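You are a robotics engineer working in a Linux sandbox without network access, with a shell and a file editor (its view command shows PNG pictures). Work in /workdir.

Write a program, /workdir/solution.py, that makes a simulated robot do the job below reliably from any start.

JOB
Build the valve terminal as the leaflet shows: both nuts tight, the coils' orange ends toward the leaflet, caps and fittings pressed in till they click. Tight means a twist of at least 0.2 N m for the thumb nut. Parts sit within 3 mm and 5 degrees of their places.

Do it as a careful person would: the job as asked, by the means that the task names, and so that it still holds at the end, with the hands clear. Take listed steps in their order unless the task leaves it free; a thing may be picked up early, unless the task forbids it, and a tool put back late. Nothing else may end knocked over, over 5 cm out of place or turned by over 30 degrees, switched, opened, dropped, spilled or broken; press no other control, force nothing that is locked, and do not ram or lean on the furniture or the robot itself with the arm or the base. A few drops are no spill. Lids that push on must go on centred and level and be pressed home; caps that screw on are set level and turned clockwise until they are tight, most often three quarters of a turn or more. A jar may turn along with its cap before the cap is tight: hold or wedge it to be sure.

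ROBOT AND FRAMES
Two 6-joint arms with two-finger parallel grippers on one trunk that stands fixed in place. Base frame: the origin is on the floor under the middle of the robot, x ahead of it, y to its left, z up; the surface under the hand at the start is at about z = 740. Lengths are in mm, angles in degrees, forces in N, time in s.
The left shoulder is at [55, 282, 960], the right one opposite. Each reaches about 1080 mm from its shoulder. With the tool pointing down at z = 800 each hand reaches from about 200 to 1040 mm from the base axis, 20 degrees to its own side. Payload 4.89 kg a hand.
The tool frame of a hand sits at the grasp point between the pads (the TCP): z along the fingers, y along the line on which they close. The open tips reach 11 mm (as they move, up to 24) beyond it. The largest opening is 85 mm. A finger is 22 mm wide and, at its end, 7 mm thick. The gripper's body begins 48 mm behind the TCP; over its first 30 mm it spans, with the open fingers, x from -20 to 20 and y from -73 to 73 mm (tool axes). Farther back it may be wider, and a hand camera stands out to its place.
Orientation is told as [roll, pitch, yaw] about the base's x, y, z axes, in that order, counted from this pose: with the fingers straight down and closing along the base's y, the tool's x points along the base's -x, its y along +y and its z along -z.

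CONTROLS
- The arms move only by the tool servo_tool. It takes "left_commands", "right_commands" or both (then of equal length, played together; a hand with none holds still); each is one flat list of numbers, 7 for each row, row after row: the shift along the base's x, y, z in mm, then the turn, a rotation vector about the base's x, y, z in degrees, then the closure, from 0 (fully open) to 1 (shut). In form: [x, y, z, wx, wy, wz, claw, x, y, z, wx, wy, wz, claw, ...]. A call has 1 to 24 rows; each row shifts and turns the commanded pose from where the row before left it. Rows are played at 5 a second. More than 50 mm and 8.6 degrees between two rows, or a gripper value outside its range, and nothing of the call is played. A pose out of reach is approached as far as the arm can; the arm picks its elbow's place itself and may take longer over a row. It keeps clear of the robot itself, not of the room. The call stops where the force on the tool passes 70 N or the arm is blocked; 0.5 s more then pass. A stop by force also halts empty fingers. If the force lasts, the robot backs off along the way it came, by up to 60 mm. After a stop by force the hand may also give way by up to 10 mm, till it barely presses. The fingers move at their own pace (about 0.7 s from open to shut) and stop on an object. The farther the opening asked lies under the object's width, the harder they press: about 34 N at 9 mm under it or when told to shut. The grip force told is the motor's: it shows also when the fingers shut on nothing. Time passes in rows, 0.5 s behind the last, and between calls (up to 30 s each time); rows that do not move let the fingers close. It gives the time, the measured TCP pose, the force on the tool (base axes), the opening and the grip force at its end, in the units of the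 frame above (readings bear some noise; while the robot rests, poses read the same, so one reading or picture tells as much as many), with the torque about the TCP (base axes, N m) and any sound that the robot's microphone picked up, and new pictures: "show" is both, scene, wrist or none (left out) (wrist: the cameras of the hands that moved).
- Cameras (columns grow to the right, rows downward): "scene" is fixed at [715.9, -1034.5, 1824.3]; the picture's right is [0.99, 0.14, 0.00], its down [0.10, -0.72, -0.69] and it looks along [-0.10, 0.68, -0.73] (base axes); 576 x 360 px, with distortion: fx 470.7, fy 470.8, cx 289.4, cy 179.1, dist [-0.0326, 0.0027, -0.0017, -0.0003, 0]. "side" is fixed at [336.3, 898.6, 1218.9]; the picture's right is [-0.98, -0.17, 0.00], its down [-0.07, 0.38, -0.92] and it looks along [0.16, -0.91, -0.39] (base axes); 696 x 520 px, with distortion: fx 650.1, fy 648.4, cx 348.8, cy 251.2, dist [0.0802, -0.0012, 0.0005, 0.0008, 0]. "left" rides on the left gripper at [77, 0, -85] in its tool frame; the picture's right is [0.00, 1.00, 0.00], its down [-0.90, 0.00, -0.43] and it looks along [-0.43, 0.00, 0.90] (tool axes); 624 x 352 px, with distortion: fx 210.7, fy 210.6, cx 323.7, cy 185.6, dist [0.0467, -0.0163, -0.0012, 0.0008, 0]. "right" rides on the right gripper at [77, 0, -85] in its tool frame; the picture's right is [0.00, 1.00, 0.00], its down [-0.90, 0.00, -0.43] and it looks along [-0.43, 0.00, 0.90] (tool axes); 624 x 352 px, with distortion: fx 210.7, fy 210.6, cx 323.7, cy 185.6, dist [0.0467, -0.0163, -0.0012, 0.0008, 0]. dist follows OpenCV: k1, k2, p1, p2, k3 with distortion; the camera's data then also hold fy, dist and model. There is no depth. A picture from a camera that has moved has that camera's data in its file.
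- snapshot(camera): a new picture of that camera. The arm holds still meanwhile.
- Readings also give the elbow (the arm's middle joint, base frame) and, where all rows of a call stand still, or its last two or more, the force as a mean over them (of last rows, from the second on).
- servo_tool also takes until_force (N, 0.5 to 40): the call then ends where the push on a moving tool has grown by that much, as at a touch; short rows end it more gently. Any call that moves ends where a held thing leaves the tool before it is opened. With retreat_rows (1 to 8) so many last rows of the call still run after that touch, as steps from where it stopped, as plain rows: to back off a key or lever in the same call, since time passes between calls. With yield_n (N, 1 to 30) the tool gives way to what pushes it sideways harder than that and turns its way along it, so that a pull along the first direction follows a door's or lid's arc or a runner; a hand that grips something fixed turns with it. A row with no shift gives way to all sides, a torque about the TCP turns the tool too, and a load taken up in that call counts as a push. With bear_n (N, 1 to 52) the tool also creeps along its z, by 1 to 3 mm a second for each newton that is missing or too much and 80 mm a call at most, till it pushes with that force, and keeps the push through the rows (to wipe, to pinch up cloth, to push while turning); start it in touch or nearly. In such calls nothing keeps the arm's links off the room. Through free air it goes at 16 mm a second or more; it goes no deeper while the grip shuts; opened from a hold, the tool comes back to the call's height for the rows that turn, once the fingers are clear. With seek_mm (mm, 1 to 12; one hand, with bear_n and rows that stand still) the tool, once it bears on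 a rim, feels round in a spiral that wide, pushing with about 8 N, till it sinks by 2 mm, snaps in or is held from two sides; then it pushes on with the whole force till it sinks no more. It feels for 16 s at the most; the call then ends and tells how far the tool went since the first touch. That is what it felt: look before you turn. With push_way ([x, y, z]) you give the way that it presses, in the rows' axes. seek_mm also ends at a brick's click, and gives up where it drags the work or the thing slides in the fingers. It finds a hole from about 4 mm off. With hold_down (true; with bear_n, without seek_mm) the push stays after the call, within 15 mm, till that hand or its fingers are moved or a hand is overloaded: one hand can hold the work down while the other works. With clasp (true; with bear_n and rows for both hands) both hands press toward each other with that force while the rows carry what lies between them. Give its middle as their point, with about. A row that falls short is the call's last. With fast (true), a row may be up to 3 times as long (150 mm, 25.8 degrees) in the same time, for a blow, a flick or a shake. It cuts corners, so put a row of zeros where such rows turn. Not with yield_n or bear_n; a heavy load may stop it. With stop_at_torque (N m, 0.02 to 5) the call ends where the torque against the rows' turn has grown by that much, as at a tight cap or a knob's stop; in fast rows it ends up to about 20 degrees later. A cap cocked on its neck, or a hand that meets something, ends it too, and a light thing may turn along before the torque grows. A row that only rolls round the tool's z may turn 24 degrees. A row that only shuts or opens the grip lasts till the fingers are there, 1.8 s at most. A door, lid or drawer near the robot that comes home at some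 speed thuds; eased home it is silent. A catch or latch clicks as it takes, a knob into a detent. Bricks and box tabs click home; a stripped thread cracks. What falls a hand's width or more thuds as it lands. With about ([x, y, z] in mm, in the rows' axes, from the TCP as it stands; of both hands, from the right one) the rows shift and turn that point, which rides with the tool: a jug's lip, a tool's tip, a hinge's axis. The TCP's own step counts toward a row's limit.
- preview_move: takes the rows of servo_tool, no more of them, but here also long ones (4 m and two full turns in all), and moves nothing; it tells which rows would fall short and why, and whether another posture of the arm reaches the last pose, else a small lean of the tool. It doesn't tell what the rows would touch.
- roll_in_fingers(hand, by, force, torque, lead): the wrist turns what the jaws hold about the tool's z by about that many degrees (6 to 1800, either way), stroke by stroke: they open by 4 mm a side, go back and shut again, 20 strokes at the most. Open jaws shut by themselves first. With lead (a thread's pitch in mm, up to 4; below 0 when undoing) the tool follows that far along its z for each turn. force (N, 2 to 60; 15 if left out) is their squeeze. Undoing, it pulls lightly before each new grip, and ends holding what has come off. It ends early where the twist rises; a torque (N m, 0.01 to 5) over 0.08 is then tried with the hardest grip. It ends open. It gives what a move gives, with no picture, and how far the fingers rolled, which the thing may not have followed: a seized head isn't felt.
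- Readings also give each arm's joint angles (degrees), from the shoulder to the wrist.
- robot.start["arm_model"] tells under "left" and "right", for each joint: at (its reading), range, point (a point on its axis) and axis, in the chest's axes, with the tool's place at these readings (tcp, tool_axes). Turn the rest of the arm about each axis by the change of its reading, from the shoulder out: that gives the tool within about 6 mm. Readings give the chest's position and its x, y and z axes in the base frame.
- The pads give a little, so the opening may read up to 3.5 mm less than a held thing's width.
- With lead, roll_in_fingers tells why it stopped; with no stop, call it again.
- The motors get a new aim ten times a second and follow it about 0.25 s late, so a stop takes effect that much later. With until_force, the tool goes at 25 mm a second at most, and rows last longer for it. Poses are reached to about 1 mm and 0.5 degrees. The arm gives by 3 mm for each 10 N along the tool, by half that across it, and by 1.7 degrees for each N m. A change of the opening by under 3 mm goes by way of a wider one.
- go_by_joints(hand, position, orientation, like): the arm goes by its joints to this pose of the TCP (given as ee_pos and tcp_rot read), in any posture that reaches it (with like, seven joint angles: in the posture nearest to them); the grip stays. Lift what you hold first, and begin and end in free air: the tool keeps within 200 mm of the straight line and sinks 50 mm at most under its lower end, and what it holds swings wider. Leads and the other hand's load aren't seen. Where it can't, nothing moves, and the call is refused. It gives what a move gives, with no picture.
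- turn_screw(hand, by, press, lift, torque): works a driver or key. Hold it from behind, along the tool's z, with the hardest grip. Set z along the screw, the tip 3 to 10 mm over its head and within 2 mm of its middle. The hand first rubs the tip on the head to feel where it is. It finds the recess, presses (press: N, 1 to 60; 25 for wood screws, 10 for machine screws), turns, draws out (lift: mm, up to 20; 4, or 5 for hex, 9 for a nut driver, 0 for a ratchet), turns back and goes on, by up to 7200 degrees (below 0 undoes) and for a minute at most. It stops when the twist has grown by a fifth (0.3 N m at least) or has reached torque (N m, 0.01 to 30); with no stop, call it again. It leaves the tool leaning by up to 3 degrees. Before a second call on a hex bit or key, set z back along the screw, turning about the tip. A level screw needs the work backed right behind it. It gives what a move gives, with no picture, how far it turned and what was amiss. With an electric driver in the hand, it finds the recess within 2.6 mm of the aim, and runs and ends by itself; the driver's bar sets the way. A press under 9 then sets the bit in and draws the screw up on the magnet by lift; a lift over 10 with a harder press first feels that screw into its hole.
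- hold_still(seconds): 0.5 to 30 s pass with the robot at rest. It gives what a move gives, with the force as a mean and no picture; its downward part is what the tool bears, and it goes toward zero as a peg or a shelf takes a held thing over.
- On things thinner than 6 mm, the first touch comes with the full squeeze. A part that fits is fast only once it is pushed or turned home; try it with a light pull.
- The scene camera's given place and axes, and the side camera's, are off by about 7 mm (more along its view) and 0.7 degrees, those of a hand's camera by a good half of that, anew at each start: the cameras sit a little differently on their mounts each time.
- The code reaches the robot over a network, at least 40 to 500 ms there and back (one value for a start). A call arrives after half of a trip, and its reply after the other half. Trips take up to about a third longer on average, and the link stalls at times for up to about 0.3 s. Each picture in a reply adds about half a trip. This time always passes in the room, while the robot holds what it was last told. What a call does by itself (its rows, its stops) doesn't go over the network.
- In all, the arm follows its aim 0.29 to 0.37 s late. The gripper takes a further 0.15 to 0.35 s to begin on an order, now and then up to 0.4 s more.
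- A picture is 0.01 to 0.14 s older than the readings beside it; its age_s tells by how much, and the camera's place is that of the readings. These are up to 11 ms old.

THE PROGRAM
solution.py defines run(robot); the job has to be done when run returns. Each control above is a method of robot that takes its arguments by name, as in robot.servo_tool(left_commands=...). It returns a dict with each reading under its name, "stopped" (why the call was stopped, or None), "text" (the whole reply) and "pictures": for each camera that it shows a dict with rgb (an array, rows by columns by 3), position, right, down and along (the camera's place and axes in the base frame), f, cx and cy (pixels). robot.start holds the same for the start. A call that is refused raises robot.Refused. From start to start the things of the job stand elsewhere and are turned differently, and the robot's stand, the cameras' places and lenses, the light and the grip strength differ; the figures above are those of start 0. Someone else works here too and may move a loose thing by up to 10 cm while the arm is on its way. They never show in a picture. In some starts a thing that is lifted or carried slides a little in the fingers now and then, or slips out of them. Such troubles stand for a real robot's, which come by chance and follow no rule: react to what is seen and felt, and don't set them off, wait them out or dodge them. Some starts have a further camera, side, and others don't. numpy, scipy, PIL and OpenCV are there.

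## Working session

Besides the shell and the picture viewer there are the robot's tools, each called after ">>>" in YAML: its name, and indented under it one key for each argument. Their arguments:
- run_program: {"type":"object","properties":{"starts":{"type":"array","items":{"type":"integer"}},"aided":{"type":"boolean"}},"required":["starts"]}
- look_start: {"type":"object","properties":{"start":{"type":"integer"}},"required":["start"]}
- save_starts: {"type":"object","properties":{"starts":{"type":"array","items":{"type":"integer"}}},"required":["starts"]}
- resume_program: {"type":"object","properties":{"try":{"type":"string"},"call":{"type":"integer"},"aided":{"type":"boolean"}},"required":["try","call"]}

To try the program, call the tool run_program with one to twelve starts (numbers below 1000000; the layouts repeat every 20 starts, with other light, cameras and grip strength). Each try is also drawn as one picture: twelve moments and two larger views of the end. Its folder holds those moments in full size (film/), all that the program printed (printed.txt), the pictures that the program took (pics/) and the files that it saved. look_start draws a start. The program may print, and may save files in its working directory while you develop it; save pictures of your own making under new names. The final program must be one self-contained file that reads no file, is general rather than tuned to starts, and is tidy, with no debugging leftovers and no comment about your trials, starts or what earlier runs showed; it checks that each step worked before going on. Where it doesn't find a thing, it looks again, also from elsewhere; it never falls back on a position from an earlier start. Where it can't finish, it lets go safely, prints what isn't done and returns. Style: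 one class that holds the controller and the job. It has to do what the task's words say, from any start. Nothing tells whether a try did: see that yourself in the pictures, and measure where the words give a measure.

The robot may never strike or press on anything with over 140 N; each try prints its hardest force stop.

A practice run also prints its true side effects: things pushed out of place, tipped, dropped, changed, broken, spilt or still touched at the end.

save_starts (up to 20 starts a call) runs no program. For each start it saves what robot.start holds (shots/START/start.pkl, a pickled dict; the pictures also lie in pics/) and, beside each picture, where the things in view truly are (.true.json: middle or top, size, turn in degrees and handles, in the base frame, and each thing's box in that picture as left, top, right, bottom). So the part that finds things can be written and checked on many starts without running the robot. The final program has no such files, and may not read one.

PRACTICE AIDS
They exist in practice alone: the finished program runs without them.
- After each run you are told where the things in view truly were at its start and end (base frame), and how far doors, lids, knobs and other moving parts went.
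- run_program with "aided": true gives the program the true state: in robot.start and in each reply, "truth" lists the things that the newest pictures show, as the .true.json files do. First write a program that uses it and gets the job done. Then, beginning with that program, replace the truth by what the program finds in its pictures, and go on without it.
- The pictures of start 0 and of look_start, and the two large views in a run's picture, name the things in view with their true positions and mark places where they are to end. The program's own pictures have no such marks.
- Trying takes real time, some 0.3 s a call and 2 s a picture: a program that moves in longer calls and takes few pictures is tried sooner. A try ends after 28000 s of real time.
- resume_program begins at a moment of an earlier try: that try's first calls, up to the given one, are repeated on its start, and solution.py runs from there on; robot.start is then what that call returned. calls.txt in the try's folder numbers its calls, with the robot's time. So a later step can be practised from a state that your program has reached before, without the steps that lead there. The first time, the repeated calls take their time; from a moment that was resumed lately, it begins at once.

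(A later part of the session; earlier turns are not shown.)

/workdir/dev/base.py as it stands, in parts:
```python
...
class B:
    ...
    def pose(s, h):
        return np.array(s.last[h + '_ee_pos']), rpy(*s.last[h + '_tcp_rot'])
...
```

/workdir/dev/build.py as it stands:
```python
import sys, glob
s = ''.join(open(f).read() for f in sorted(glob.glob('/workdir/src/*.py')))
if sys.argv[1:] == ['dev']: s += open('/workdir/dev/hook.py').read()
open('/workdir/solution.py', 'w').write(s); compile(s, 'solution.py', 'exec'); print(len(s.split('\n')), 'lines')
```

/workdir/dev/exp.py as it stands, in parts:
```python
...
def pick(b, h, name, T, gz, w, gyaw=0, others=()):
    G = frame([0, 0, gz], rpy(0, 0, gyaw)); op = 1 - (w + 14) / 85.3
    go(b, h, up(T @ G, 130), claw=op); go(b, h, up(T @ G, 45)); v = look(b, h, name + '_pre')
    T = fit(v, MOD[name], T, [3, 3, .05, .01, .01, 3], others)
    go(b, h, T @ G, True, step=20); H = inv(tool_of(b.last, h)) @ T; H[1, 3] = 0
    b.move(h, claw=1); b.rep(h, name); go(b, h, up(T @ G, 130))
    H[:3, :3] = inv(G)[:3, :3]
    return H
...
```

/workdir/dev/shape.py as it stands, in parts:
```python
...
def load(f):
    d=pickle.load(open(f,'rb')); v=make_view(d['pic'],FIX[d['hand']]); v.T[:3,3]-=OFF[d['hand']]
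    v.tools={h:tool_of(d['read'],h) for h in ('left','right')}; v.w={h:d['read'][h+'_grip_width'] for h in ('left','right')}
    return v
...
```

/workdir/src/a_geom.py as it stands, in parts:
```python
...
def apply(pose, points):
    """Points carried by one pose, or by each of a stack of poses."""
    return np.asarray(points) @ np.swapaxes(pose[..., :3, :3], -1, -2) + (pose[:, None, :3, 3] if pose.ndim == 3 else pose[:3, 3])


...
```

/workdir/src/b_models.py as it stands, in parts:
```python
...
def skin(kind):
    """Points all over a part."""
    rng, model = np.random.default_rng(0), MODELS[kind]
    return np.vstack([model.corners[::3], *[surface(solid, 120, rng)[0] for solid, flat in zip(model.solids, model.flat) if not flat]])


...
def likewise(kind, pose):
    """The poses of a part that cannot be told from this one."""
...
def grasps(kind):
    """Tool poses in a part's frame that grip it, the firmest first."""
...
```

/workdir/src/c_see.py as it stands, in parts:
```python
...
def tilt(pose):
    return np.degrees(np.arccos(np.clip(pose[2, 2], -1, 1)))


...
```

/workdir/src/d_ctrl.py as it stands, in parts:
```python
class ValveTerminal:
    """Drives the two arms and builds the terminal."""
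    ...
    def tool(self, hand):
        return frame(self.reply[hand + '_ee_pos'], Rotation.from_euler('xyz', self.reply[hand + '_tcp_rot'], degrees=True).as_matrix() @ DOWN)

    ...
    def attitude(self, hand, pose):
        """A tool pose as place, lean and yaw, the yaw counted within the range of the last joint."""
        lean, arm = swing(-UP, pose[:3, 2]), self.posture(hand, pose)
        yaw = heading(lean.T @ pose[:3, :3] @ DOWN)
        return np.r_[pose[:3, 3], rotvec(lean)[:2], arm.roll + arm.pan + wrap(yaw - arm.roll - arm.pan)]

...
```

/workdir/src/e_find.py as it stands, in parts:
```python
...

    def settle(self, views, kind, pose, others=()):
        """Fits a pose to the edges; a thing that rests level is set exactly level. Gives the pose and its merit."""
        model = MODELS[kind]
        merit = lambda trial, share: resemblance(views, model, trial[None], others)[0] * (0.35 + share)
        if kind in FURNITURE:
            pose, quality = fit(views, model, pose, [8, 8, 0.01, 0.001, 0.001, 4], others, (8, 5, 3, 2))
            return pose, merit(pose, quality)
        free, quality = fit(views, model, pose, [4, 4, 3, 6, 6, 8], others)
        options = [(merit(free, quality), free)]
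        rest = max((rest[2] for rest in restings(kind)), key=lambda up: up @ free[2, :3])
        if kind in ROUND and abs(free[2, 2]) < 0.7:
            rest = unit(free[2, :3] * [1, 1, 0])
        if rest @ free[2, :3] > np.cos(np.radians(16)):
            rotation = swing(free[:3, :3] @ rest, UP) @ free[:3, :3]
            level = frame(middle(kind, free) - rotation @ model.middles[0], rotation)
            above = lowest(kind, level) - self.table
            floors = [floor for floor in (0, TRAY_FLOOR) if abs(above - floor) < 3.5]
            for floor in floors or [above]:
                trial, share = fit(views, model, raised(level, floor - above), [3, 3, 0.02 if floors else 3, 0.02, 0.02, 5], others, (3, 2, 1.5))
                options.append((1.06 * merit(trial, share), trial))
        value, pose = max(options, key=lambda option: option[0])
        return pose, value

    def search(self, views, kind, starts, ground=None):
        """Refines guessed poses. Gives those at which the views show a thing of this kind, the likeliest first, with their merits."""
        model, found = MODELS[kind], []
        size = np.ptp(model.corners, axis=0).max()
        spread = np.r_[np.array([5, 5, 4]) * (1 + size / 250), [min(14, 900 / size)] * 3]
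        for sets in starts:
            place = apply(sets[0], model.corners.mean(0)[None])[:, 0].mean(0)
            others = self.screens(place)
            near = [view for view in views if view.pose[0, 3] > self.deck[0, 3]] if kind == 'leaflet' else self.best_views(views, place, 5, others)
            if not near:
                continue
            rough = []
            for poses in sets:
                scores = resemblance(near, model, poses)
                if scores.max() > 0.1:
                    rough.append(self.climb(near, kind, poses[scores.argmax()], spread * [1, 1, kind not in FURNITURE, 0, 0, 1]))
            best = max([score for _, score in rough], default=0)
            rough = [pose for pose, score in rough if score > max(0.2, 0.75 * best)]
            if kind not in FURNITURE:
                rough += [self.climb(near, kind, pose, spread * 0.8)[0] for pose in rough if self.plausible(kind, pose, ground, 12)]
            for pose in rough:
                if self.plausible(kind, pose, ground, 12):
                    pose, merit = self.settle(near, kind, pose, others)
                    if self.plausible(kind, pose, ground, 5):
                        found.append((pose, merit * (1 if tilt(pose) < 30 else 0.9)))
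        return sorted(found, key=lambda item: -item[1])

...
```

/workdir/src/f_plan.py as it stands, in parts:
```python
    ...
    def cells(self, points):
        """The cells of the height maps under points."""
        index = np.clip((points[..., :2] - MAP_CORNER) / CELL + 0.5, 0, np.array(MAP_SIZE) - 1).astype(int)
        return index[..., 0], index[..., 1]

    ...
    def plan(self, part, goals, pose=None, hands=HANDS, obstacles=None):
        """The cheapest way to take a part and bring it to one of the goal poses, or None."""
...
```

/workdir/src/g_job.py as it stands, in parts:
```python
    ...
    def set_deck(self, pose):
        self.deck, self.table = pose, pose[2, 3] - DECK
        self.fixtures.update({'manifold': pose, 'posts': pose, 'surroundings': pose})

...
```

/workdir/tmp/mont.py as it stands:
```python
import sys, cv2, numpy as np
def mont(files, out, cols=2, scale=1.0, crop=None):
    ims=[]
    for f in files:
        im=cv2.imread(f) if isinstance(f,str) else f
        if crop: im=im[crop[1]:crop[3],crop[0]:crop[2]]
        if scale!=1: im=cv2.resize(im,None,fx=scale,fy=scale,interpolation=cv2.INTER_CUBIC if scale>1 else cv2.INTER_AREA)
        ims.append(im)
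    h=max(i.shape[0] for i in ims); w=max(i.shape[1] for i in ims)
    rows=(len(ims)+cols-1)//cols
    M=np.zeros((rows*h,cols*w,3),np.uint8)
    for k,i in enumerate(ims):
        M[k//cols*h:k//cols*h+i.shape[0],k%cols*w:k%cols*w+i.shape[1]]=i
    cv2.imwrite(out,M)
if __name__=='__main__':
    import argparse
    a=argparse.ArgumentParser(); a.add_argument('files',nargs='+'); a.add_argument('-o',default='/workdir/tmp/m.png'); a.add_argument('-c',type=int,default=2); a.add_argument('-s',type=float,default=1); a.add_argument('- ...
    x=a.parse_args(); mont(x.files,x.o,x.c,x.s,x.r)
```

View /workdir/start0/pics/000_scene.png

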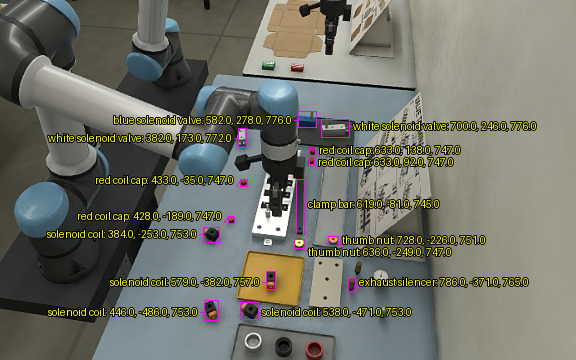

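```bash
cd /workdir; cat > dev/t9.py <<'EOF'
exec(open('dev/eng.py').read())
t0=time.time()
for k in KINDS:
    t=time.time(); g=grasps(k); print(k,len(g),'%.1fs'%(time.time()-t),'%.2f'%g[0].cost, g[0].tool[:3,3], g[0].tool[:3,2])
for s in map(int,sys.argv[1:]):
    st=pickle.load(open(f'shots/{s}/start.pkl','rb'))
    j=ValveTerminal(NS(start=st)); j.fixtures,j.parts=pickle.load(open(f'tmp/det_{s}.pkl','rb')); j.set_deck(j.fixtures['manifold'])
    print('start',s,j.deck[:3,3])
    for kind,seat in STEPS:
        t=time.time(); goals=likewise(kind,j.deck@seat)
        loose=[p for p in j.parts if p.kind==kind and not p.seated and p.pose is not None]
        plans=[(pl,p) for p in loose for pl in [j.plan(p,goals)] if pl]
        if not loose: print('  ',kind,'missing'); continue
        if plans:
            pl,p=min(plans,key=lambda a:a[0].cost)
            print('  ',kind,len(plans),'/',len(loose),pl.hand,'%.1f'%pl.cost,'g%.1f'%pl.grasp.cost,pl.pick[:3,3].round(),j.attitude(pl.hand,pl.pick)[3:].round(),j.attitude(pl.hand,pl.goal@pl.grasp.tool)[3:].round(),'open %.0f'%(pl.opening-pl.grasp.width),'%.1fs'%(time.time()-t))
        else:
            p=loose[0]; print('  ',kind,'NO PLAN',p.pose[:3,3],tilt(p.pose),'%.1fs'%(time.time()-t))
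        p.pose,p.seated=goals[0],True
EOF
OMP_NUM_THREADS=1 python3 dev/t9.py 0 2
```

```text
blue valve 3198 1.5s 0.46 [13.56  0.   17.78] [-0.97  0.   -0.26]
white valve 3198 1.4s 0.46 [13.56  0.   17.78] [-0.97  0.   -0.26]
bar 2668 1.6s 0.62 [14.41  0.    5.  ] [-1.  0. -0.]
nut 648 0.1s 1.09 [ 0.    0.   24.02] [ 0.  0. -1.]
coil 7056 2.7s 0.55 [10.01  0.   23.01] [-0.71  0.   -0.71]
cap 726 0.2s 0.86 [ 0.   0.  21.1] [ 0.  0. -1.]
silencer 930 0.2s 0.45 [10.23  0.   45.73] [-0.71  0.   -0.71]
gauge 840 0.2s 0.60 [ 6.33  0.   47.46] [-0.5   0.   -0.87]
green fitting 804 0.2s 0.67 [ 0.   0.  37.9] [ 0.  0. -1.]
start 0 [548.05 -59.99 763.63]
   blue valve 2 / 2 left 2.5 g1.1 [596. 278. 787.] [ 0. -0. -0.] [-0. -0. -0.] open 15 3.0s
   white valve 2 / 2 right 2.5 g0.8 [382. 171. 771.] [  0.  -0. 105.] [-0. -0. -0.] open 15 3.3s
   white valve 1 / 1 left 4.3 g0.8 [702. 247. 775.] [ 0. -0. 13.] [  -0.   -0. -180.] open 15 1.4s
   blue valve 1 / 1 left 4.2 g0.9 [517. 395. 783.] [  0.  -0. 129.] [-0. -0. -0.] open 15 1.3s
   bar NO PLAN [618.92 -80.74 739.63] 0.0010821236588709807 1.7s
   nut 2 / 2 right 3.3 g1.5 [ 636. -249.  770.] [-0.  0. -0.] [-0. -0. 30.] open 13 9.2s
   nut 1 / 1 right 4.6 g2.0 [ 729. -226.  776.] [-0.  0. -0.] [-0. -0. 15.] open 10 4.3s
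   coil 3 / 4 right 2.0 g0.6 [ 442. -481.  770.] [ -0.  -0. -57.] [-0. -0. -0.] open 15 8.2s
   coil 2 / 3 right 2.3 g0.6 [ 578. -376.  774.] [ -0.  -0. -81.] [-0. -0. -0.] open 15 7.3s
   coil 1 / 2 right 4.4 g2.5 [ 538. -470.  781.] [  -0.   -0. -114.] [-0. -0. 90.] open 15 4.3s
   coil NO PLAN [ 390.43 -254.83  765.73] 179.99953950248036 0.2s
   cap 4 / 4 right 3.7 g1.5 [ 429. -188.  768.] [-3.  3. 10.] [-0. -0. 30.] open 15 15.8s
   cap 3 / 3 right 3.7 g1.5 [433. -35. 769.] [ 0.  0. 30.] [-0. -0. 30.] open 15 11.3s
   cap 2 / 2 left 4.2 g1.5 [633. 137. 769.] [ -0.  -0. -75.] [ -0.  -0. -30.] open 15 8.4s
   cap 1 / 1 right 4.0 g1.5 [632.  92. 768.] [ 2. -2. 13.] [-0. -0. 15.] open 15 4.0s
   silencer 2 / 2 right 2.0 g0.5 [ 801. -319.  790.] [-0. -0.  0.] [-0. -0. 30.] open 15 4.5s
   silencer 1 / 1 right 2.3 g0.7 [ 786. -372.  796.] [0. 0. 0.] [ -0.  -0. 105.] open 15 3.1s
   gauge 1 / 1 right 2.0 g0.6 [ 859. -348.  789.] [0. 0. 0.] [ -0.  -0. -30.] open 15 1.1s
   green fitting 1 / 1 right 2.7 g1.0 [ 866. -438.  784.] [-2. -2. -4.] [-0. -0. 45.] open 15 2.1s
start 2 [ 647.95 -160.12  763.67]
   blue valve 2 / 2 left 2.9 g1.1 [691. 324. 783.] [ 0. -0. -7.] [ 0. -0. -0.] open 15 1.9s
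   white valve 2 / 2 left 2.9 g0.8 [796. 178. 775.] [ 0. -0. -0.] [ 0. -0. -0.] open 15 2.5s
   white valve 1 / 1 right 7.3 g0.9 [722.  28. 783.] [  0.  -0. -36.] [ 0. -0. -0.] open 7 1.2s
   blue valve 1 / 1 right 5.8 g2.1 [665. 109. 773.] [  0. -15.   2.] [  0. -15.  -0.] open 13 1.0s
   bar NO PLAN [ 711.97 -194.07  739.67] 0.004093294051613578 1.2s
   nut 2 / 2 right 3.9 g1.8 [ 838. -189.  774.] [ 0.  5. -1.] [ 0. -0. 30.] open 15 6.8s
   nut 1 / 1 right 4.5 g1.7 [ 952. -443.  770.] [  6. -12.  30.] [  0. -15.  -0.] open 15 2.6s
   coil 4 / 4 right 2.2 g0.6 [ 532. -606.  770.] [-0. -0.  8.] [ 0. -0. -0.] open 15 10.8s
   coil 3 / 3 right 4.4 g2.3 [ 420. -318.  778.] [ -0.  -0. -98.] [ 0. -0. 90.] open 15 10.1s
   coil 2 / 2 right 4.5 g2.3 [ 517. -507.  777.] [  -1.   -3. -126.] [ 0. -0. 90.] open 15 4.7s
   coil 1 / 1 right 4.7 g0.9 [ 622. -372.  780.] [  3. -10. 114.] [ 0. -0. -0.] open 10 2.5s
   cap 4 / 4 right 3.8 g1.5 [ 555. -320.  768.] [-4.  3. -4.] [ 0. -0. 15.] open 15 15.9s
   cap 3 / 3 right 3.9 g1.5 [548. -59. 768.] [ 1.  4. 15.] [ 0. -0. 15.] open 15 12.2s
   cap 2 / 2 right 6.1 g2.6 [839. -23. 771.] [ 1. -3. -1.] [ 0. -0. 15.] open 13 8.0s
   cap 1 / 1 left 6.5 g2.0 [920. 102. 769.] [ -8. -16. -25.] [-11. -11. -45.] open 15 3.2s
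   silencer 2 / 2 right 1.6 g0.5 [ 560. -388.  790.] [ -0.   0. -15.] [ 0. -0. 30.] open 15 2.7s
   silencer 1 / 1 right 2.3 g0.9 [ 697. -357.  800.] [ 0. -0. -0.] [ 0. -0. 90.] open 15 3.4s
   gauge 1 / 1 right 2.3 g0.6 [ 891. -517.  789.] [  0.   0. -15.] [  0.  -0. -30.] open 15 1.8s
   green fitting 1 / 1 right 3.7 g1.5 [ 877. -440.  788.] [  0.  -0. -15.] [ 0. -0. 45.] open 13 3.3s
```

```bash
cd /workdir; python3 - <<'EOF'
import re
def sub(f,a,b):
    s=open(f).read(); assert s.count(a)==1,(f,a,s.count(a)); open(f,'w').write(s.replace(a,b))
sub('src/e_find.py','def settle(self, views, kind, pose, others=()):','def settle(self, views, kind, pose, others=(), ground=None):')
sub('src/e_find.py','''                options.append((1.06 * merit(trial, share), trial))''','''                even = floors and ground is not None and np.ptp(ground[self.cells(apply(trial, skin(kind)))]) < 1
                options.append(((1.35 if even else 1.1) * merit(trial, share), trial, merit(trial, share)))''')
sub('src/e_find.py','''        options = [(merit(free, quality), free)]''','''        options = [(merit(free, quality), free, merit(free, quality))]''')
sub('src/e_find.py','''        value, pose = max(options, key=lambda option: option[0])
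        return pose, value''','''        return max(options, key=lambda option: option[0])[1:]''')
sub('src/e_find.py','self.settle(near, kind, pose, others)','self.settle(near, kind, pose, others, ground)')
sub('src/e_find.py','merit * (1 if tilt(pose) < 30 else 0.9)','merit * (1 if tilt(pose) < 30 else 0.9 if tilt(pose) < 150 else 0.75)')
EOF
cat > dev/sub.py <<'EOF'
def sub(f,a,b):
    f='/workdir/src/'+[x for x in __import__('os').listdir('/workdir/src') if x.startswith(f)][0]
    s=open(f).read(); assert s.count(a)==1,(f,a,s.count(a)); open(f,'w').write(s.replace(a,b))
EOF
python3 dev/build.py dev; python3 - <<'EOF'
import json,glob,numpy as np,pickle
for s in range(20):
    T={}
    for f in glob.glob(f'/workdir/shots/{s}/pics/*.true.json'):
        d=json.load(open(f)); d=d if isinstance(d,list) else d.get('things',d)
        for t in d: T[(t['name'],*np.round(t['centre']))]=t
    print(s,[(t['name'][:4],*np.round(t['centre']).astype(int).tolist()) for t in T.values() if 'valve' in t['name'] or 'bar' in t['name']])
EOF
```

```text
1388 lines
0 [('blue', 582, 278, 776), ('whit', 382, 173, 772), ('whit', 700, 246, 776), ('blue', 521, 390, 772), ('clam', 619, -81, 745)]
1 [('blue', 707, 420, 772), ('whit', 628, 242, 776), ('whit', 490, 389, 772), ('blue', 840, 279, 772), ('clam', 640, -64, 745)]
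2 [('blue', 689, 324, 772), ('whit', 717, 32, 772), ('whit', 798, 178, 776), ('blue', 689, 110, 776), ('clam', 712, -194, 745)]
3 [('blue', 683, 366, 772), ('whit', 435, -24, 772), ('whit', 813, 214, 772), ('blue', 530, 208, 776), ('clam', 613, -98, 745)]
4 [('blue', 444, -83, 772), ('whit', 602, 306, 772), ('whit', 838, 257, 772), ('blue', 421, 60, 772), ('clam', 613, -244, 745)]
5 [('blue', 861, 383, 772), ('whit', 682, 212, 776), ('whit', 674, 394, 772), ('blue', 503, 49, 772), ('clam', 739, -60, 745)]
6 [('blue', 929, 257, 772), ('whit', 497, 304, 776), ('whit', 631, 296, 776), ('blue', 595, 240, 776), ('clam', 684, -22, 745)]
7 [('blue', 614, 525, 772), ('whit', 575, 357, 776), ('whit', 809, 471, 772), ('blue', 670, 353, 776), ('clam', 685, 39, 745)]
8 [('blue', 593, 201, 776), ('whit', 668, 138, 776), ('whit', 504, 220, 772), ('blue', 689, 339, 772), ('clam', 688, -94, 745)]
9 [('blue', 975, 106, 772), ('whit', 686, 167, 776), ('whit', 733, 315, 772), ('blue', 832, 138, 776), ('clam', 739, -117, 745)]
10 [('blue', 604, 217, 776), ('whit', 404, 77, 772), ('whit', 563, 371, 772), ('blue', 730, 154, 776), ('clam', 666, -101, 745)]
11 [('blue', 711, 448, 772), ('whit', 661, 320, 776), ('whit', 859, 375, 772), ('blue', 784, 249, 776), ('clam', 739, -10, 745)]
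12 [('blue', 544, 382, 772), ('whit', 708, 222, 776), ('whit', 905, 328, 772), ('blue', 643, 384, 772), ('clam', 686, -93, 745)]
13 [('blue', 692, 239, 776), ('whit', 791, 388, 772), ('whit', 964, 231, 772), ('blue', 623, 399, 772), ('clam', 738, -65, 745)]
14 [('blue', 433, 34, 772), ('whit', 638, 324, 776), ('whit', 775, 418, 772), ('blue', 569, 439, 772), ('clam', 673, -10, 745)]
15 [('blue', 608, 127, 776), ('whit', 449, -49, 772), ('whit', 707, 107, 776), ('blue', 532, 282, 772), ('clam', 632, -189, 745)]
16 [('blue', 640, 398, 772), ('whit', 869, 246, 772), ('whit', 681, 275, 776), ('blue', 749, 215, 776), ('clam', 687, -68, 745)]
17 [('blue', 728, 321, 772), ('whit', 458, -11, 772), ('whit', 589, 191, 776), ('blue', 706, 150, 776), ('clam', 675, -89, 745)]
18 [('blue', 391, 338, 772), ('whit', 582, 312, 776), ('whit', 794, 475, 772), ('blue', 604, 373, 776), ('clam', 631, 61, 745)]
19 [('blue', 662, 331, 772), ('whit', 629, 159, 776), ('whit', 656, 229, 776), ('blue', 806, 324, 772), ('clam', 676, -119, 745)]
```

>>> run_program:
  starts: [0,3,4,5]
  aided: true

```text
start 0: the program ran to its end; ended at 1342 s after 364 calls; force stops 0; side effects: none; picture: runs/012_start0/film.png
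truly, at the start (base frame, mm): blue solenoid valve middle [582.0, 278.0, 776.0], turned -90.0 degrees; solenoid coil middle [579.0, -382.0, 757.0], turned -171.0 degrees; white solenoid valve middle [382.0, 173.0, 772.0], turned 15.0 degrees; solenoid coil middle [538.0, -471.0, 753.0], turned 66.0 degrees; white solenoid valve middle [700.0, 246.0, 776.0], turned 103.0 degrees; solenoid coil middle [384.0, -253.0, 753.0], turned 72.0 degrees; blue solenoid valve middle [521.0, 390.0, 772.0], turned 39.0 degrees; solenoid coil middle [446.0, -486.0, 753.0], turned -146.0 degrees; clamp bar middle [619.0, -81.0, 745.0], turned -84.0 degrees; red coil cap middle [633.0, 92.0, 747.0], turned -11.0 degrees; red coil cap middle [633.0, 138.0, 747.0], turned 161.0 degrees; red coil cap middle [428.0, -189.0, 747.0], turned -126.0 degrees; red coil cap middle [433.0, -35.0, 747.0], turned -33.0 degrees; thumb nut middle [636.0, -249.0, 747.0], turned -180.0 degrees; thumb nut middle [728.0, -226.0, 751.0], turned -147.0 degrees; exhaust silencer middle [786.0, -371.0, 765.0], turned -48.0 degrees
truly, at the end (base frame, mm): blue solenoid valve middle [542.0, 15.0, 796.0], turned -89.0 degrees; solenoid coil middle [581.0, -34.0, 805.0], turned -91.0 degrees; white solenoid valve middle [542.0, -35.0, 796.0], turned -89.0 degrees; solenoid coil middle [580.0, -135.0, 805.0], turned -90.0 degrees; white solenoid valve middle [542.0, -85.0, 796.0], turned -89.0 degrees; solenoid coil middle [580.0, -85.0, 805.0], turned -90.0 degrees; blue solenoid valve middle [542.0, -135.0, 796.0], turned -90.0 degrees; solenoid coil middle [581.0, 16.0, 805.0], turned -90.0 degrees; clamp bar middle [536.0, -60.0, 797.0], turned -90.0 degrees; red coil cap middle [574.0, -135.0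, 825.0], turned -11.0 degrees; red coil cap middle [574.0, -84.0, 825.0], turned 100.0 degrees; red coil cap middle [574.0, 15.0, 825.0], turned -112.0 degrees; red coil cap middle [574.0, -34.0, 825.0], turned -39.0 degrees; thumb nut middle [536.0, 56.0, 810.0], turned -179.0 degrees; thumb nut middle [536.0, -176.0, 810.0], turned -163.0 degrees; exhaust silencer middle [524.0, 96.0, 775.0], turned 57.0 degrees
The valve terminal is built.

start 3: the program ran to its end; ended at 1328 s after 404 calls; force stops 0; side effects: none; picture: runs/012_start3/film.png
truly, at the start (base frame, mm): blue solenoid valve middle [683.0, 366.0, 772.0], turned -65.0 degrees; solenoid coil middle [631.0, -339.0, 757.0], turned 77.0 degrees; white solenoid valve middle [435.0, -24.0, 772.0], turned 105.0 degrees; solenoid coil middle [452.0, -439.0, 753.0], turned -96.0 degrees; white solenoid valve middle [813.0, 214.0, 772.0], turned 176.0 degrees; solenoid coil middle [843.0, -457.0, 753.0], turned 74.0 degrees; blue solenoid valve middle [530.0, 208.0, 776.0], turned 175.0 degrees; solenoid coil middle [445.0, -320.0, 753.0], turned -74.0 degrees; clamp bar middle [613.0, -98.0, 745.0], turned -92.0 degrees; red coil cap middle [694.0, -95.0, 751.0], turned -127.0 degrees; red coil cap middle [750.0, -8.0, 751.0], turned 91.0 degrees; red coil cap middle [705.0, -261.0, 747.0], turned 124.0 degrees; red coil cap middle [811.0, -326.0, 747.0], turned -34.0 degrees; thumb nut middle [486.0, -165.0, 747.0], turned -164.0 degrees; thumb nut middle [352.0, -90.0, 747.0], turned 94.0 degrees; exhaust silencer middle [745.0, -310.0, 769.0], turned -90.0 degrees
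truly, at the end (base frame, mm): blue solenoid valve middle [543.0, 15.0, 796.0], turned -90.0 degrees; solenoid coil middle [580.0, -84.0, 805.0], turned -89.0 degrees; white solenoid valve middle [542.0, -85.0, 796.0], turned -89.0 degrees; solenoid coil middle [581.0, 15.0, 805.0], turned -90.0 degrees; white solenoid valve middle [542.0, -35.0, 796.0], turned -89.0 degrees; solenoid coil middle [581.0, -135.0, 805.0], turned -88.0 degrees; blue solenoid valve middle [542.0, -135.0, 796.0], turned -90.0 degrees; solenoid coil middle [580.0, -35.0, 805.0], turned -90.0 degrees; clamp bar middle [535.0, -60.0, 797.0], turned -90.0 degrees; red coil cap middle [574.0, -135.0, 825.0], turned -113.0 degrees; red coil cap middle [574.0, -34.0, 825.0], turned -179.0 degrees; red coil cap middle [574.0, -84.0, 825.0], turned 50.0 degrees; red coil cap middle [575.0, 15.0, 825.0], turned -34.0 degrees; thumb nut middle [536.0, -176.0, 810.0], turned 166.0 degrees; thumb nut middle [535.0, 56.0, 810.0], turned 64.0 degrees; exhaust silencer middle [572.0, 96.0, 775.0], turned -60.0 degrees
The valve terminal is built.

start 4: the program ran to its end; ended at 1775 s after 505 calls; force stops 0; side effects: none; picture: runs/012_start4/film.png
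truly, at the start (base frame, mm): blue solenoid valve middle [444.0, -83.0, 772.0], turned -16.0 degrees; solenoid coil middle [411.0, -343.0, 753.0], turned 33.0 degrees; white solenoid valve middle [602.0, 306.0, 772.0], turned 180.0 degrees; solenoid coil middle [851.0, -470.0, 753.0], turned -94.0 degrees; white solenoid valve middle [838.0, 257.0, 772.0], turned 72.0 degrees; solenoid coil middle [353.0, -488.0, 753.0], turned 177.0 degrees; blue solenoid valve middle [421.0, 60.0, 772.0], turned -163.0 degrees; solenoid coil middle [397.0, -251.0, 753.0], turned 115.0 degrees; clamp bar middle [613.0, -244.0, 745.0], turned -91.0 degrees; red coil cap middle [816.0, 76.0, 747.0], turned -111.0 degrees; red coil cap middle [732.0, -168.0, 751.0], turned -51.0 degrees; red coil cap middle [716.0, -64.0, 751.0], turned 24.0 degrees; red coil cap middle [677.0, -212.0, 747.0], turned 162.0 degrees; thumb nut middle [718.0, -258.0, 751.0], turned 84.0 degrees; thumb nut middle [740.0, -121.0, 751.0], turned -27.0 degrees; exhaust silencer middle [793.0, -421.0, 765.0], turned -61.0 degrees
truly, at the end (base frame, mm): blue solenoid valve middle [542.0, -85.0, 796.0], turned -90.0 degrees; solenoid coil middle [580.0, -134.0, 805.0], turned -90.0 degrees; white solenoid valve middle [542.0, -135.0, 796.0], turned -90.0 degrees; solenoid coil middle [580.0, -85.0, 805.0], turned -90.0 degrees; white solenoid valve middle [542.0, -184.0, 796.0], turned -90.0 degrees; solenoid coil middle [581.0, -235.0, 805.0], turned -90.0 degrees; blue solenoid valve middle [543.0, -235.0, 796.0], turned -90.0 degrees; solenoid coil middle [580.0, -184.0, 805.0], turned -89.0 degrees; clamp bar middle [536.0, -160.0, 797.0], turned -90.0 degrees; red coil cap middle [574.0, -184.0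, 825.0], turned -49.0 degrees; red coil cap middle [574.0, -85.0, 825.0], turned -53.0 degrees; red coil cap middle [574.0, -134.0, 825.0], turned 50.0 degrees; red coil cap middle [575.0, -235.0, 825.0], turned 133.0 degrees; thumb nut middle [536.0, -44.0, 810.0], turned 81.0 degrees; thumb nut middle [536.0, -276.0, 810.0], turned -88.0 degrees; exhaust silencer middle [524.0, -4.0, 775.0], turned 44.0 degrees
Trouble: the bar slipped out of the fingers.
Trouble: the nut slipped out of the fingers.
Trouble: not found: gauge.
The valve terminal is built.

start 5: the program ran to its end; ended at 1522 s after 365 calls; force stops 0; side effects: none; picture: runs/012_start5/film.png
truly, at the start (base frame, mm): blue solenoid valve middle [861.0, 383.0, 772.0], turned 155.0 degrees; solenoid coil middle [666.0, -460.0, 753.0], turned -58.0 degrees; white solenoid valve middle [682.0, 212.0, 776.0], turned -90.0 degrees; solenoid coil middle [748.0, -306.0, 757.0], turned 123.0 degrees; white solenoid valve middle [674.0, 394.0, 772.0], turned 25.0 degrees; solenoid coil middle [546.0, -428.0, 753.0], turned 158.0 degrees; blue solenoid valve middle [503.0, 49.0, 772.0], turned 25.0 degrees; solenoid coil middle [935.0, -302.0, 753.0], turned 131.0 degrees; clamp bar middle [739.0, -60.0, 745.0], turned -90.0 degrees; red coil cap middle [707.0, 13.0, 747.0], turned -164.0 degrees; red coil cap middle [814.0, 10.0, 751.0], turned 165.0 degrees; red coil cap middle [531.0, -92.0, 747.0], turned -130.0 degrees; red coil cap middle [808.0, -194.0, 751.0], turned -99.0 degrees; thumb nut middle [819.0, 89.0, 751.0], turned 71.0 degrees; thumb nut middle [716.0, -229.0, 747.0], turned 162.0 degrees; exhaust silencer middle [585.0, -201.0, 765.0], turned 51.0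 degrees
truly, at the end (base frame, mm): blue solenoid valve middle [642.0, -135.0, 796.0], turned -89.0 degrees; solenoid coil middle [680.0, 14.0, 805.0], turned -91.0 degrees; white solenoid valve middle [642.0, -35.0, 796.0], turned -91.0 degrees; solenoid coil middle [681.0, -85.0, 805.0], turned -90.0 degrees; white solenoid valve middle [642.0, -85.0, 796.0], turned -90.0 degrees; solenoid coil middle [681.0, -36.0, 805.0], turned -90.0 degrees; blue solenoid valve middle [642.0, 15.0, 796.0], turned -90.0 degrees; solenoid coil middle [681.0, -134.0, 805.0], turned -89.0 degrees; clamp bar middle [635.0, -61.0, 797.0], turned -90.0 degrees; red coil cap middle [674.0, -135.0, 825.0], turned -134.0 degrees; red coil cap middle [674.0, -85.0, 825.0], turned 165.0 degrees; red coil cap middle [674.0, 14.0, 825.0], turned -115.0 degrees; red coil cap middle [674.0, -36.0, 825.0], turned -84.0 degrees; thumb nut middle [636.0, -176.0, 810.0], turned 15.0 degrees; thumb nut middle [635.0, 56.0, 810.0], turned 158.0 degrees; exhaust silencer middle [672.0, 96.0, 775.0], turned 66.0 degrees
The valve terminal is built.
```

View /workdir/runs/012_start0/film.png

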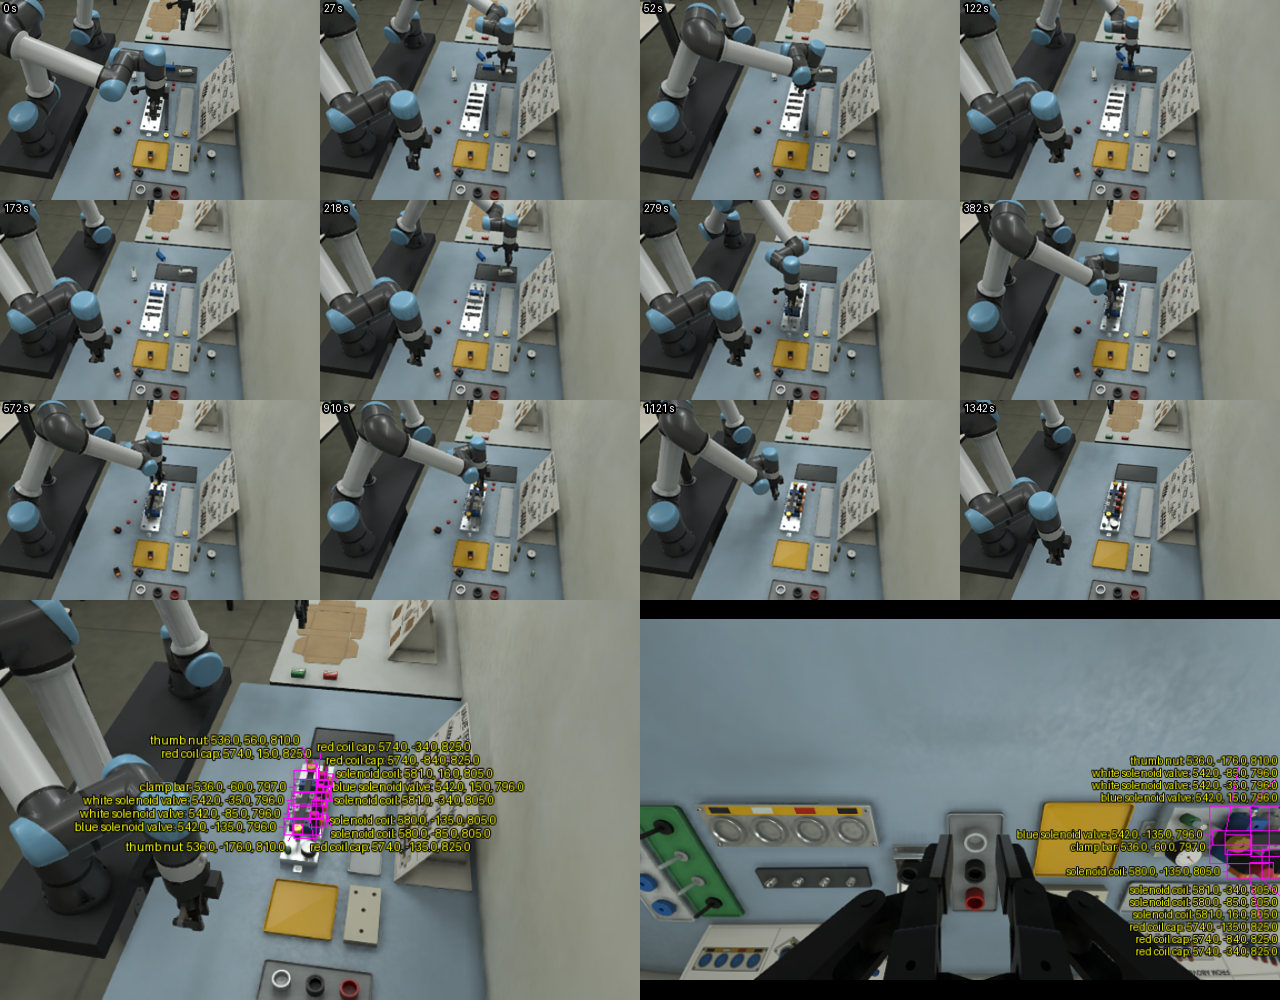

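```bash
cd /workdir; ls runs/012_start0 runs/012_start0/film; du -sh runs/012_start0; grep -v '^    #' runs/012_start0/log.txt | cut -c1-260
```

```text
runs/012_start0:
calls.txt
film
film.png
log.txt
pics
printed.txt
replies.pkl
solution.py

runs/012_start0/film:
00_0s.png
01_27s.png
02_52s.png
03_122s.png
04_173s.png
05_218s.png
06_279s.png
07_382s.png
08_572s.png
09_910s.png
10_1121s.png
11_1342s.png
53M	runs/012_start0
[24 200] survey [548.03 -60.03 763.72] {'leaflet': 0.38, 'long tray': 0.53, 'dark tray': 0.26, 'yellow tray': 0.46, 'rack': 0.62} ('blue ', 0.67, array([517., 395., 740.]), 0) ('white', 0.65, array([381., 178., 740.]), 0) ('white', 0.55, array([694., 245., 744
[24 204] plan blue valve ('left', 2.5, array([596., 278., 787.]), array([ 0.,  0., -0.]), array([-0., -0., -0.]), 41.0)
[26 223] confirm blue valve 0.69 0.63 [ 0.  -0.4  0. ]
[32 229] gripped blue valve 26.0 26.0
[34 234] in hand blue valve (0.64, 0.55, array([-0.4,  0.1,  0.1]), array([0., 0., 0.])) (0.67, 0.58, array([-0.6,  0. ,  0.7]), array([-0. , -0.1,  0. ]))
[39 241] lowered blue valve 2.2 
[40 258] sought blue valve 0.1 
[43 262] seated blue valve (0.73, -1.7)
[43 267] plan white valve ('right', 2.5, array([383., 171., 771.]), array([  0.,  -0., 105.]), array([-0., -0., -0.]), 41.0)
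[45 275] confirm white valve 0.74 0.7 [-0.1  0.1 -0. ]
[51 282] gripped white valve 26.0 26.0
[53 289] in hand white valve (0.54, 0.62, array([0.1, 0.3, 0. ]), array([ 0., -0., -0.])) (0.53, 0.63, array([-0.1,  0.3,  0.3]), array([ 0. , -0.2, -0. ]))
[58 295] lowered white valve 0.8 
[61 299] seated white valve (0.61, -0.2)
[61 301] plan white valve ('left', 4.3, array([702., 247., 775.]), array([ 0., -0., 13.]), array([  -0.,   -0., -180.]), 41.0)
[63 307] confirm white valve 0.8 0.78 [0.3 0.1 0. ]
[67 313] gripped white valve 26.0 26.0
[70 322] in hand white valve (0.45, 0.59, array([0.1, 0. , 0. ]), array([ 0. ,  0.2, -0.1])) (0.45, 0.6, array([0.1, 0. , 0.1]), array([ 0. ,  0.2, -0.1]))
[75 329] lowered white valve 0.2 
[78 332] seated white valve (0.61, -0.2)
[78 333] plan blue valve ('left', 4.0, array([517., 395., 783.]), array([  0.,  -0., 129.]), array([-0., -0., -0.]), 41.0)
[80 340] confirm blue valve 0.57 0.66 [ 0.1  0.1 -0. ]
[87 345] gripped blue valve 26.3 26.0
[89 351] in hand blue valve (0.66, 0.53, array([-0.3,  0. ,  0.1]), array([-0. , -0.1,  0. ])) (0.68, 0.56, array([-0.6, -0. ,  0.8]), array([-0. , -0.1,  0. ]))
[92 355] lowered blue valve 0.2 
[95 357] seated blue valve (0.65, -0.4)
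[95 359] plan bar None
[95 392] drag bar right [20.  0.  0.]
[105 429] plan bar ('right', 4.3, array([639., -80., 769.]), array([-0., -0., 93.]), array([-0., -0., 90.]), 27.5)
[107 434] confirm bar 0.89 0.79 [-0.2 -0.2  0. ]
[111 439] gripped bar 18.1 18.0
[113 443] in hand bar (0.85, 0.88, array([0. , 0.3, 0.1]), array([ 0. , -0.3,  0.1])) (0.87, 0.89, array([-0. ,  0.3,  0.5]), array([ 0. , -0.4,  0.1]))
[118 450] lowered bar 7.7 
[119 453] sought bar -0.4 
[122 457] seated bar (0.84, -0.6)
[122 462] plan nut ('right', 3.1, array([ 636., -249.,  770.]), array([-0.,  0., -0.]), array([-0., -0., 30.]), 39.2145)
[123 467] confirm nut 0.65 0.72 [ 0.  -0.3 -0. ]
[128 472] gripped nut 26.8 26.2145
[130 476] in hand nut (0.5, 0.43, array([-0.7,  0.1,  0. ]), array([ 0. ,  0.1, -0. ])) (0.7, 0.7, array([-2.5,  0.2,  2.1]), array([0. , 2.8, 0. ]))
[134 481] lowered nut 11.3 
[135 486] sought nut 4.2 
[138 490] seated nut (0.71, 0.4)
[150 619] tightened [-0.1 -0.1 -2.6]
[151 621] nut (0.2, 0.5)
[151 625] plan nut ('right', 4.4, array([ 728., -226.,  776.]), array([ 0., -0., -0.]), array([-0., -0., 15.]), 35.7145)
[152 630] confirm nut 0.73 0.62 [ 0.5 -0.1 -0. ]
[158 636] gripped nut 26.9 26.2145
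[160 641] in hand nut (0.53, 0.43, array([0.1, 0.1, 0. ]), array([ 0.,  0., -0.])) (0.7, 0.64, array([-1.1,  0.1,  1.6]), array([0. , 4.2, 0. ]))
[165 647] lowered nut 4.7 
[168 650] seated nut (0.83, -0.2)
[178 803] tightened [-0.   0.1 -5.7]
[179 805] nut (0.59, -0.6)
[179 810] plan coil ('right', 1.8, array([ 442., -481.,  770.]), array([ -0.,  -0., -56.]), array([-0., -0., -0.]), 39.0)
[180 815] confirm coil 0.79 0.65 [ 0.1  0.1 -0. ]
[185 820] gripped coil 24.1 24.0
[187 826] in hand coil (0.45, 0.5, array([-0.3,  0.1, -0. ]), array([ 0.,  0., -0.])) (0.58, 0.53, array([-1.3,  0.1,  0.8]), array([ 0. ,  6.4, -0. ]))
[189 829] lowered coil 20.3 
[190 839] sought coil 9.5 
[191 843] sought coil -0.3 
[194 847] seated coil (0.57, 1.3)
[194 851] plan coil ('right', 2.1, array([ 578., -376.,  774.]), array([ -0.,  -0., -81.]), array([-0., -0., -0.]), 39.0)
[195 855] confirm coil 0.76 0.72 [ 0.5  0.1 -0. ]
[199 859] gripped coil 24.0 24.0
[201 864] in hand coil (0.48, 0.49, array([-0.7,  0.1, -0. ]), array([-0., -0.,  0.])) (0.59, 0.54, array([-1.4,  0.1,  0.5]), array([ 0. ,  5.7, -0. ]))
[203 869] lowered coil 18.3 
[204 875] sought coil 10.2 
[205 884] sought coil -0.3 
[208 887] seated coil (0.54, 1.8)
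[208 891] plan coil ('right', 4.0, array([ 391., -255.,  770.]), array([ -0.,  -0., 162.]), array([-0., -0., -0.]), 39.0)
[209 897] confirm coil 0.76 0.72 [-0.5 -0.2 -0. ]
[216 903] gripped coil 24.0 24.0
[219 910] in hand coil (0.47, 0.48, array([-0. ,  0.1, -0. ]), array([ 0., -0., -0.])) (0.59, 0.53, array([-0.7,  0.1,  0.5]), array([ 0. ,  5.7, -0. ]))
[224 916] lowered coil 19.7 
[225 923] sought coil 12.7 
[226 933] sought coil 3.9 
[227 941] sought coil -0.3 
[230 944] seated coil (0.52, 1.6)
[230 946] plan coil ('right', 4.2, array([ 538., -471.,  781.]), array([  -0.,   -0., -114.]), array([-0., -0., 90.]), 53.5)
[231 950] confirm coil 0.79 0.65 [-0.1  0.  -0. ]
[236 957] gripped coil 39.0 38.5
[239 966] in hand coil (0.5, 0.5, array([-0.7,  0. , -0. ]), array([ 0. , -0.1, -0. ])) (0.52, 0.52, array([-0.9,  0. ,  0.2]), array([ 0. , -0.4, -0. ]))
[241 970] lowered coil -0.4 
[244 974] seated coil (0.54, -0.4)
[244 982] plan cap ('right', 3.4, array([ 428., -189.,  769.]), array([-0.,  0., 15.]), array([-0., -0., 30.]), 33.1485)
[245 987] confirm cap 0.78 0.69 [-0.7 -0.2  0. ]
[250 993] gripped cap 18.4 18.148500000000002
[252 998] in hand cap (0.62, 0.6, array([0.1, 0.1, 0. ]), array([-0., -0., -0.])) (0.67, 0.65, array([-0.4,  0.1,  0.4]), array([0. , 9.7, 0. ]))
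[254 1003] lowered cap 0.1 heard: snap
[257 1007] seated cap (0.65, 0.7)
[257 1013] plan cap ('right', 3.5, array([433., -35., 769.]), array([-0.,  0., 30.]), array([-0., -0., 30.]), 33.1485)
[258 1018] confirm cap 0.82 0.75 [-0.6 -0.2  0. ]
[261 1022] gripped cap 18.9 18.148500000000002
[263 1027] in hand cap (0.61, 0.57, array([-0.1,  0.1,  0. ]), array([-0., -0., -0.])) (0.71, 0.7, array([-0.8,  0.1,  0.6]), array([-0.,  8., -0.]))
[268 1035] lowered cap 0.6 
[269 1038] pressed cap -1.9 heard: snap
[272 1043] seated cap (0.74, 0.8)
[272 1047] plan cap ('right', 4.0, array([633., 138., 769.]), array([-0., -0., 75.]), array([-0., -0., 15.]), 33.1485)
[273 1053] confirm cap 0.68 0.53 [0.1 0.3 0. ]
[273 1053] confirm cap 0.74 0.54 [-0.1 -0.1  0. ]
[280 1060] gripped cap 19.1 18.148500000000002
[282 1066] in hand cap (0.57, 0.5, array([0.6, 0.1, 0. ]), array([-0., -0., -0.])) (0.68, 0.68, array([-0.3,  0.1,  1.1]), array([-0. ,  8.3,  0. ]))
[285 1072] lowered cap 0.1 
[286 1074] pressed cap -1.6 heard: snap
[289 1079] seated cap (0.66, -1.4)
[289 1081] plan cap ('right', 3.8, array([633.,  92., 769.]), array([ 0., -0., 15.]), array([-0., -0., 15.]), 33.1485)
[290 1085] confirm cap 0.73 0.72 [-0.3  0.4  0. ]
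[294 1091] gripped cap 18.9 18.148500000000002
[296 1096] in hand cap (0.57, 0.54, array([0.1, 0.1, 0. ]), array([-0., -0., -0.])) (0.61, 0.57, array([-0.4,  0.1,  0.7]), array([-0., -2., -0.]))
[298 1101] lowered cap -0.0 heard: snap
[301 1105] seated cap (0.64, -1.0)
[301 1107] plan silencer ('right', 1.8, array([ 801., -319.,  790.]), array([-0.,  0., -0.]), array([-0., -0., 30.]), 30.12375)
[302 1111] confirm silencer 0.78 0.7 [0.3 0.3 0. ]
[302 1111] confirm silencer 0.67 0.64 [0.3 0.2 0. ]
[305 1116] gripped silencer 15.5 15.123750000000001
[307 1124] in hand silencer (0.55, 0.54, array([0.1, 0.1, 0. ]), array([ 0., -0., -0.])) (0.59, 0.63, array([ 1.7,  0.1, -1.9]), array([ 0. , -2.5,  0. ]))
[312 1130] lowered silencer 0.7 heard: snap
[315 1133] seated silencer (0.73, 0.9)
[315 1135] plan silencer ('right', 2.1, array([ 787., -371.,  796.]), array([0., 0., 0.]), array([ -0.,  -0., 105.]), 30.12375)
[316 1138] confirm silencer 0.72 0.71 [-0.4 -0.   0. ]
[320 1142] gripped silencer 15.3 15.123750000000001
[322 1148] in hand silencer (0.44, 0.54, array([-0.6,  0.1, -0. ]), array([-0.,  0.,  0.])) (0.52, 0.65, array([ 1.1,  0.1, -2.1]), array([-0. , -2.6, -0. ]))
[325 1151] lowered silencer 5.8 
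[326 1153] sought silencer 2.8 heard: snap
[329 1156] seated silencer (0.14, 0.5)
[329 1157] plan gauge ('right', 1.8, array([ 858., -348.,  789.]), array([0., 0., 0.]), array([ -0.,  -0., -30.]), 55.330000000000005)
[330 1160] confirm gauge 0.53 0.59 [-0.   0.2 -0. ]
[335 1166] gripped gauge 39.0 40.330000000000005
[337 1171] in hand gauge (0.45, 0.72, array([-0.2,  0.2,  0. ]), array([-0.,  0.,  0.])) (0.46, 0.73, array([-0.3,  0.2,  0.2]), array([-0., -0.,  0.]))
[341 1177] lowered gauge 10.2 
[342 1180] sought gauge 1.0 heard: snap
[345 1183] seated gauge (0.56, 1.3)
[345 1184] plan green fitting ('right', 2.5, array([ 867., -439.,  784.]), array([ -0.,  -0., -15.]), array([-0., -0., 45.]), 33.1485)
[346 1187] confirm green fitting 0.48 0.56 [ 0.1  0.5 -0. ]
[351 1192] gripped green fitting 17.8 18.148500000000002
[353 1198] in hand green fitting (0.37, 0.48, array([-0.6,  0.3, -0. ]), array([ 0., -0., -0.])) (0.41, 0.39, array([-0.5,  0.1,  2.7]), array([  0. , -16.8,   0. ]))
[358 1205] lowered green fitting 12.3 
[359 1209] sought green fitting 0.4 heard: snap
[362 1212] seated green fitting (0.28, 0.1)
[364 1215] PRINT The valve terminal is built.
```

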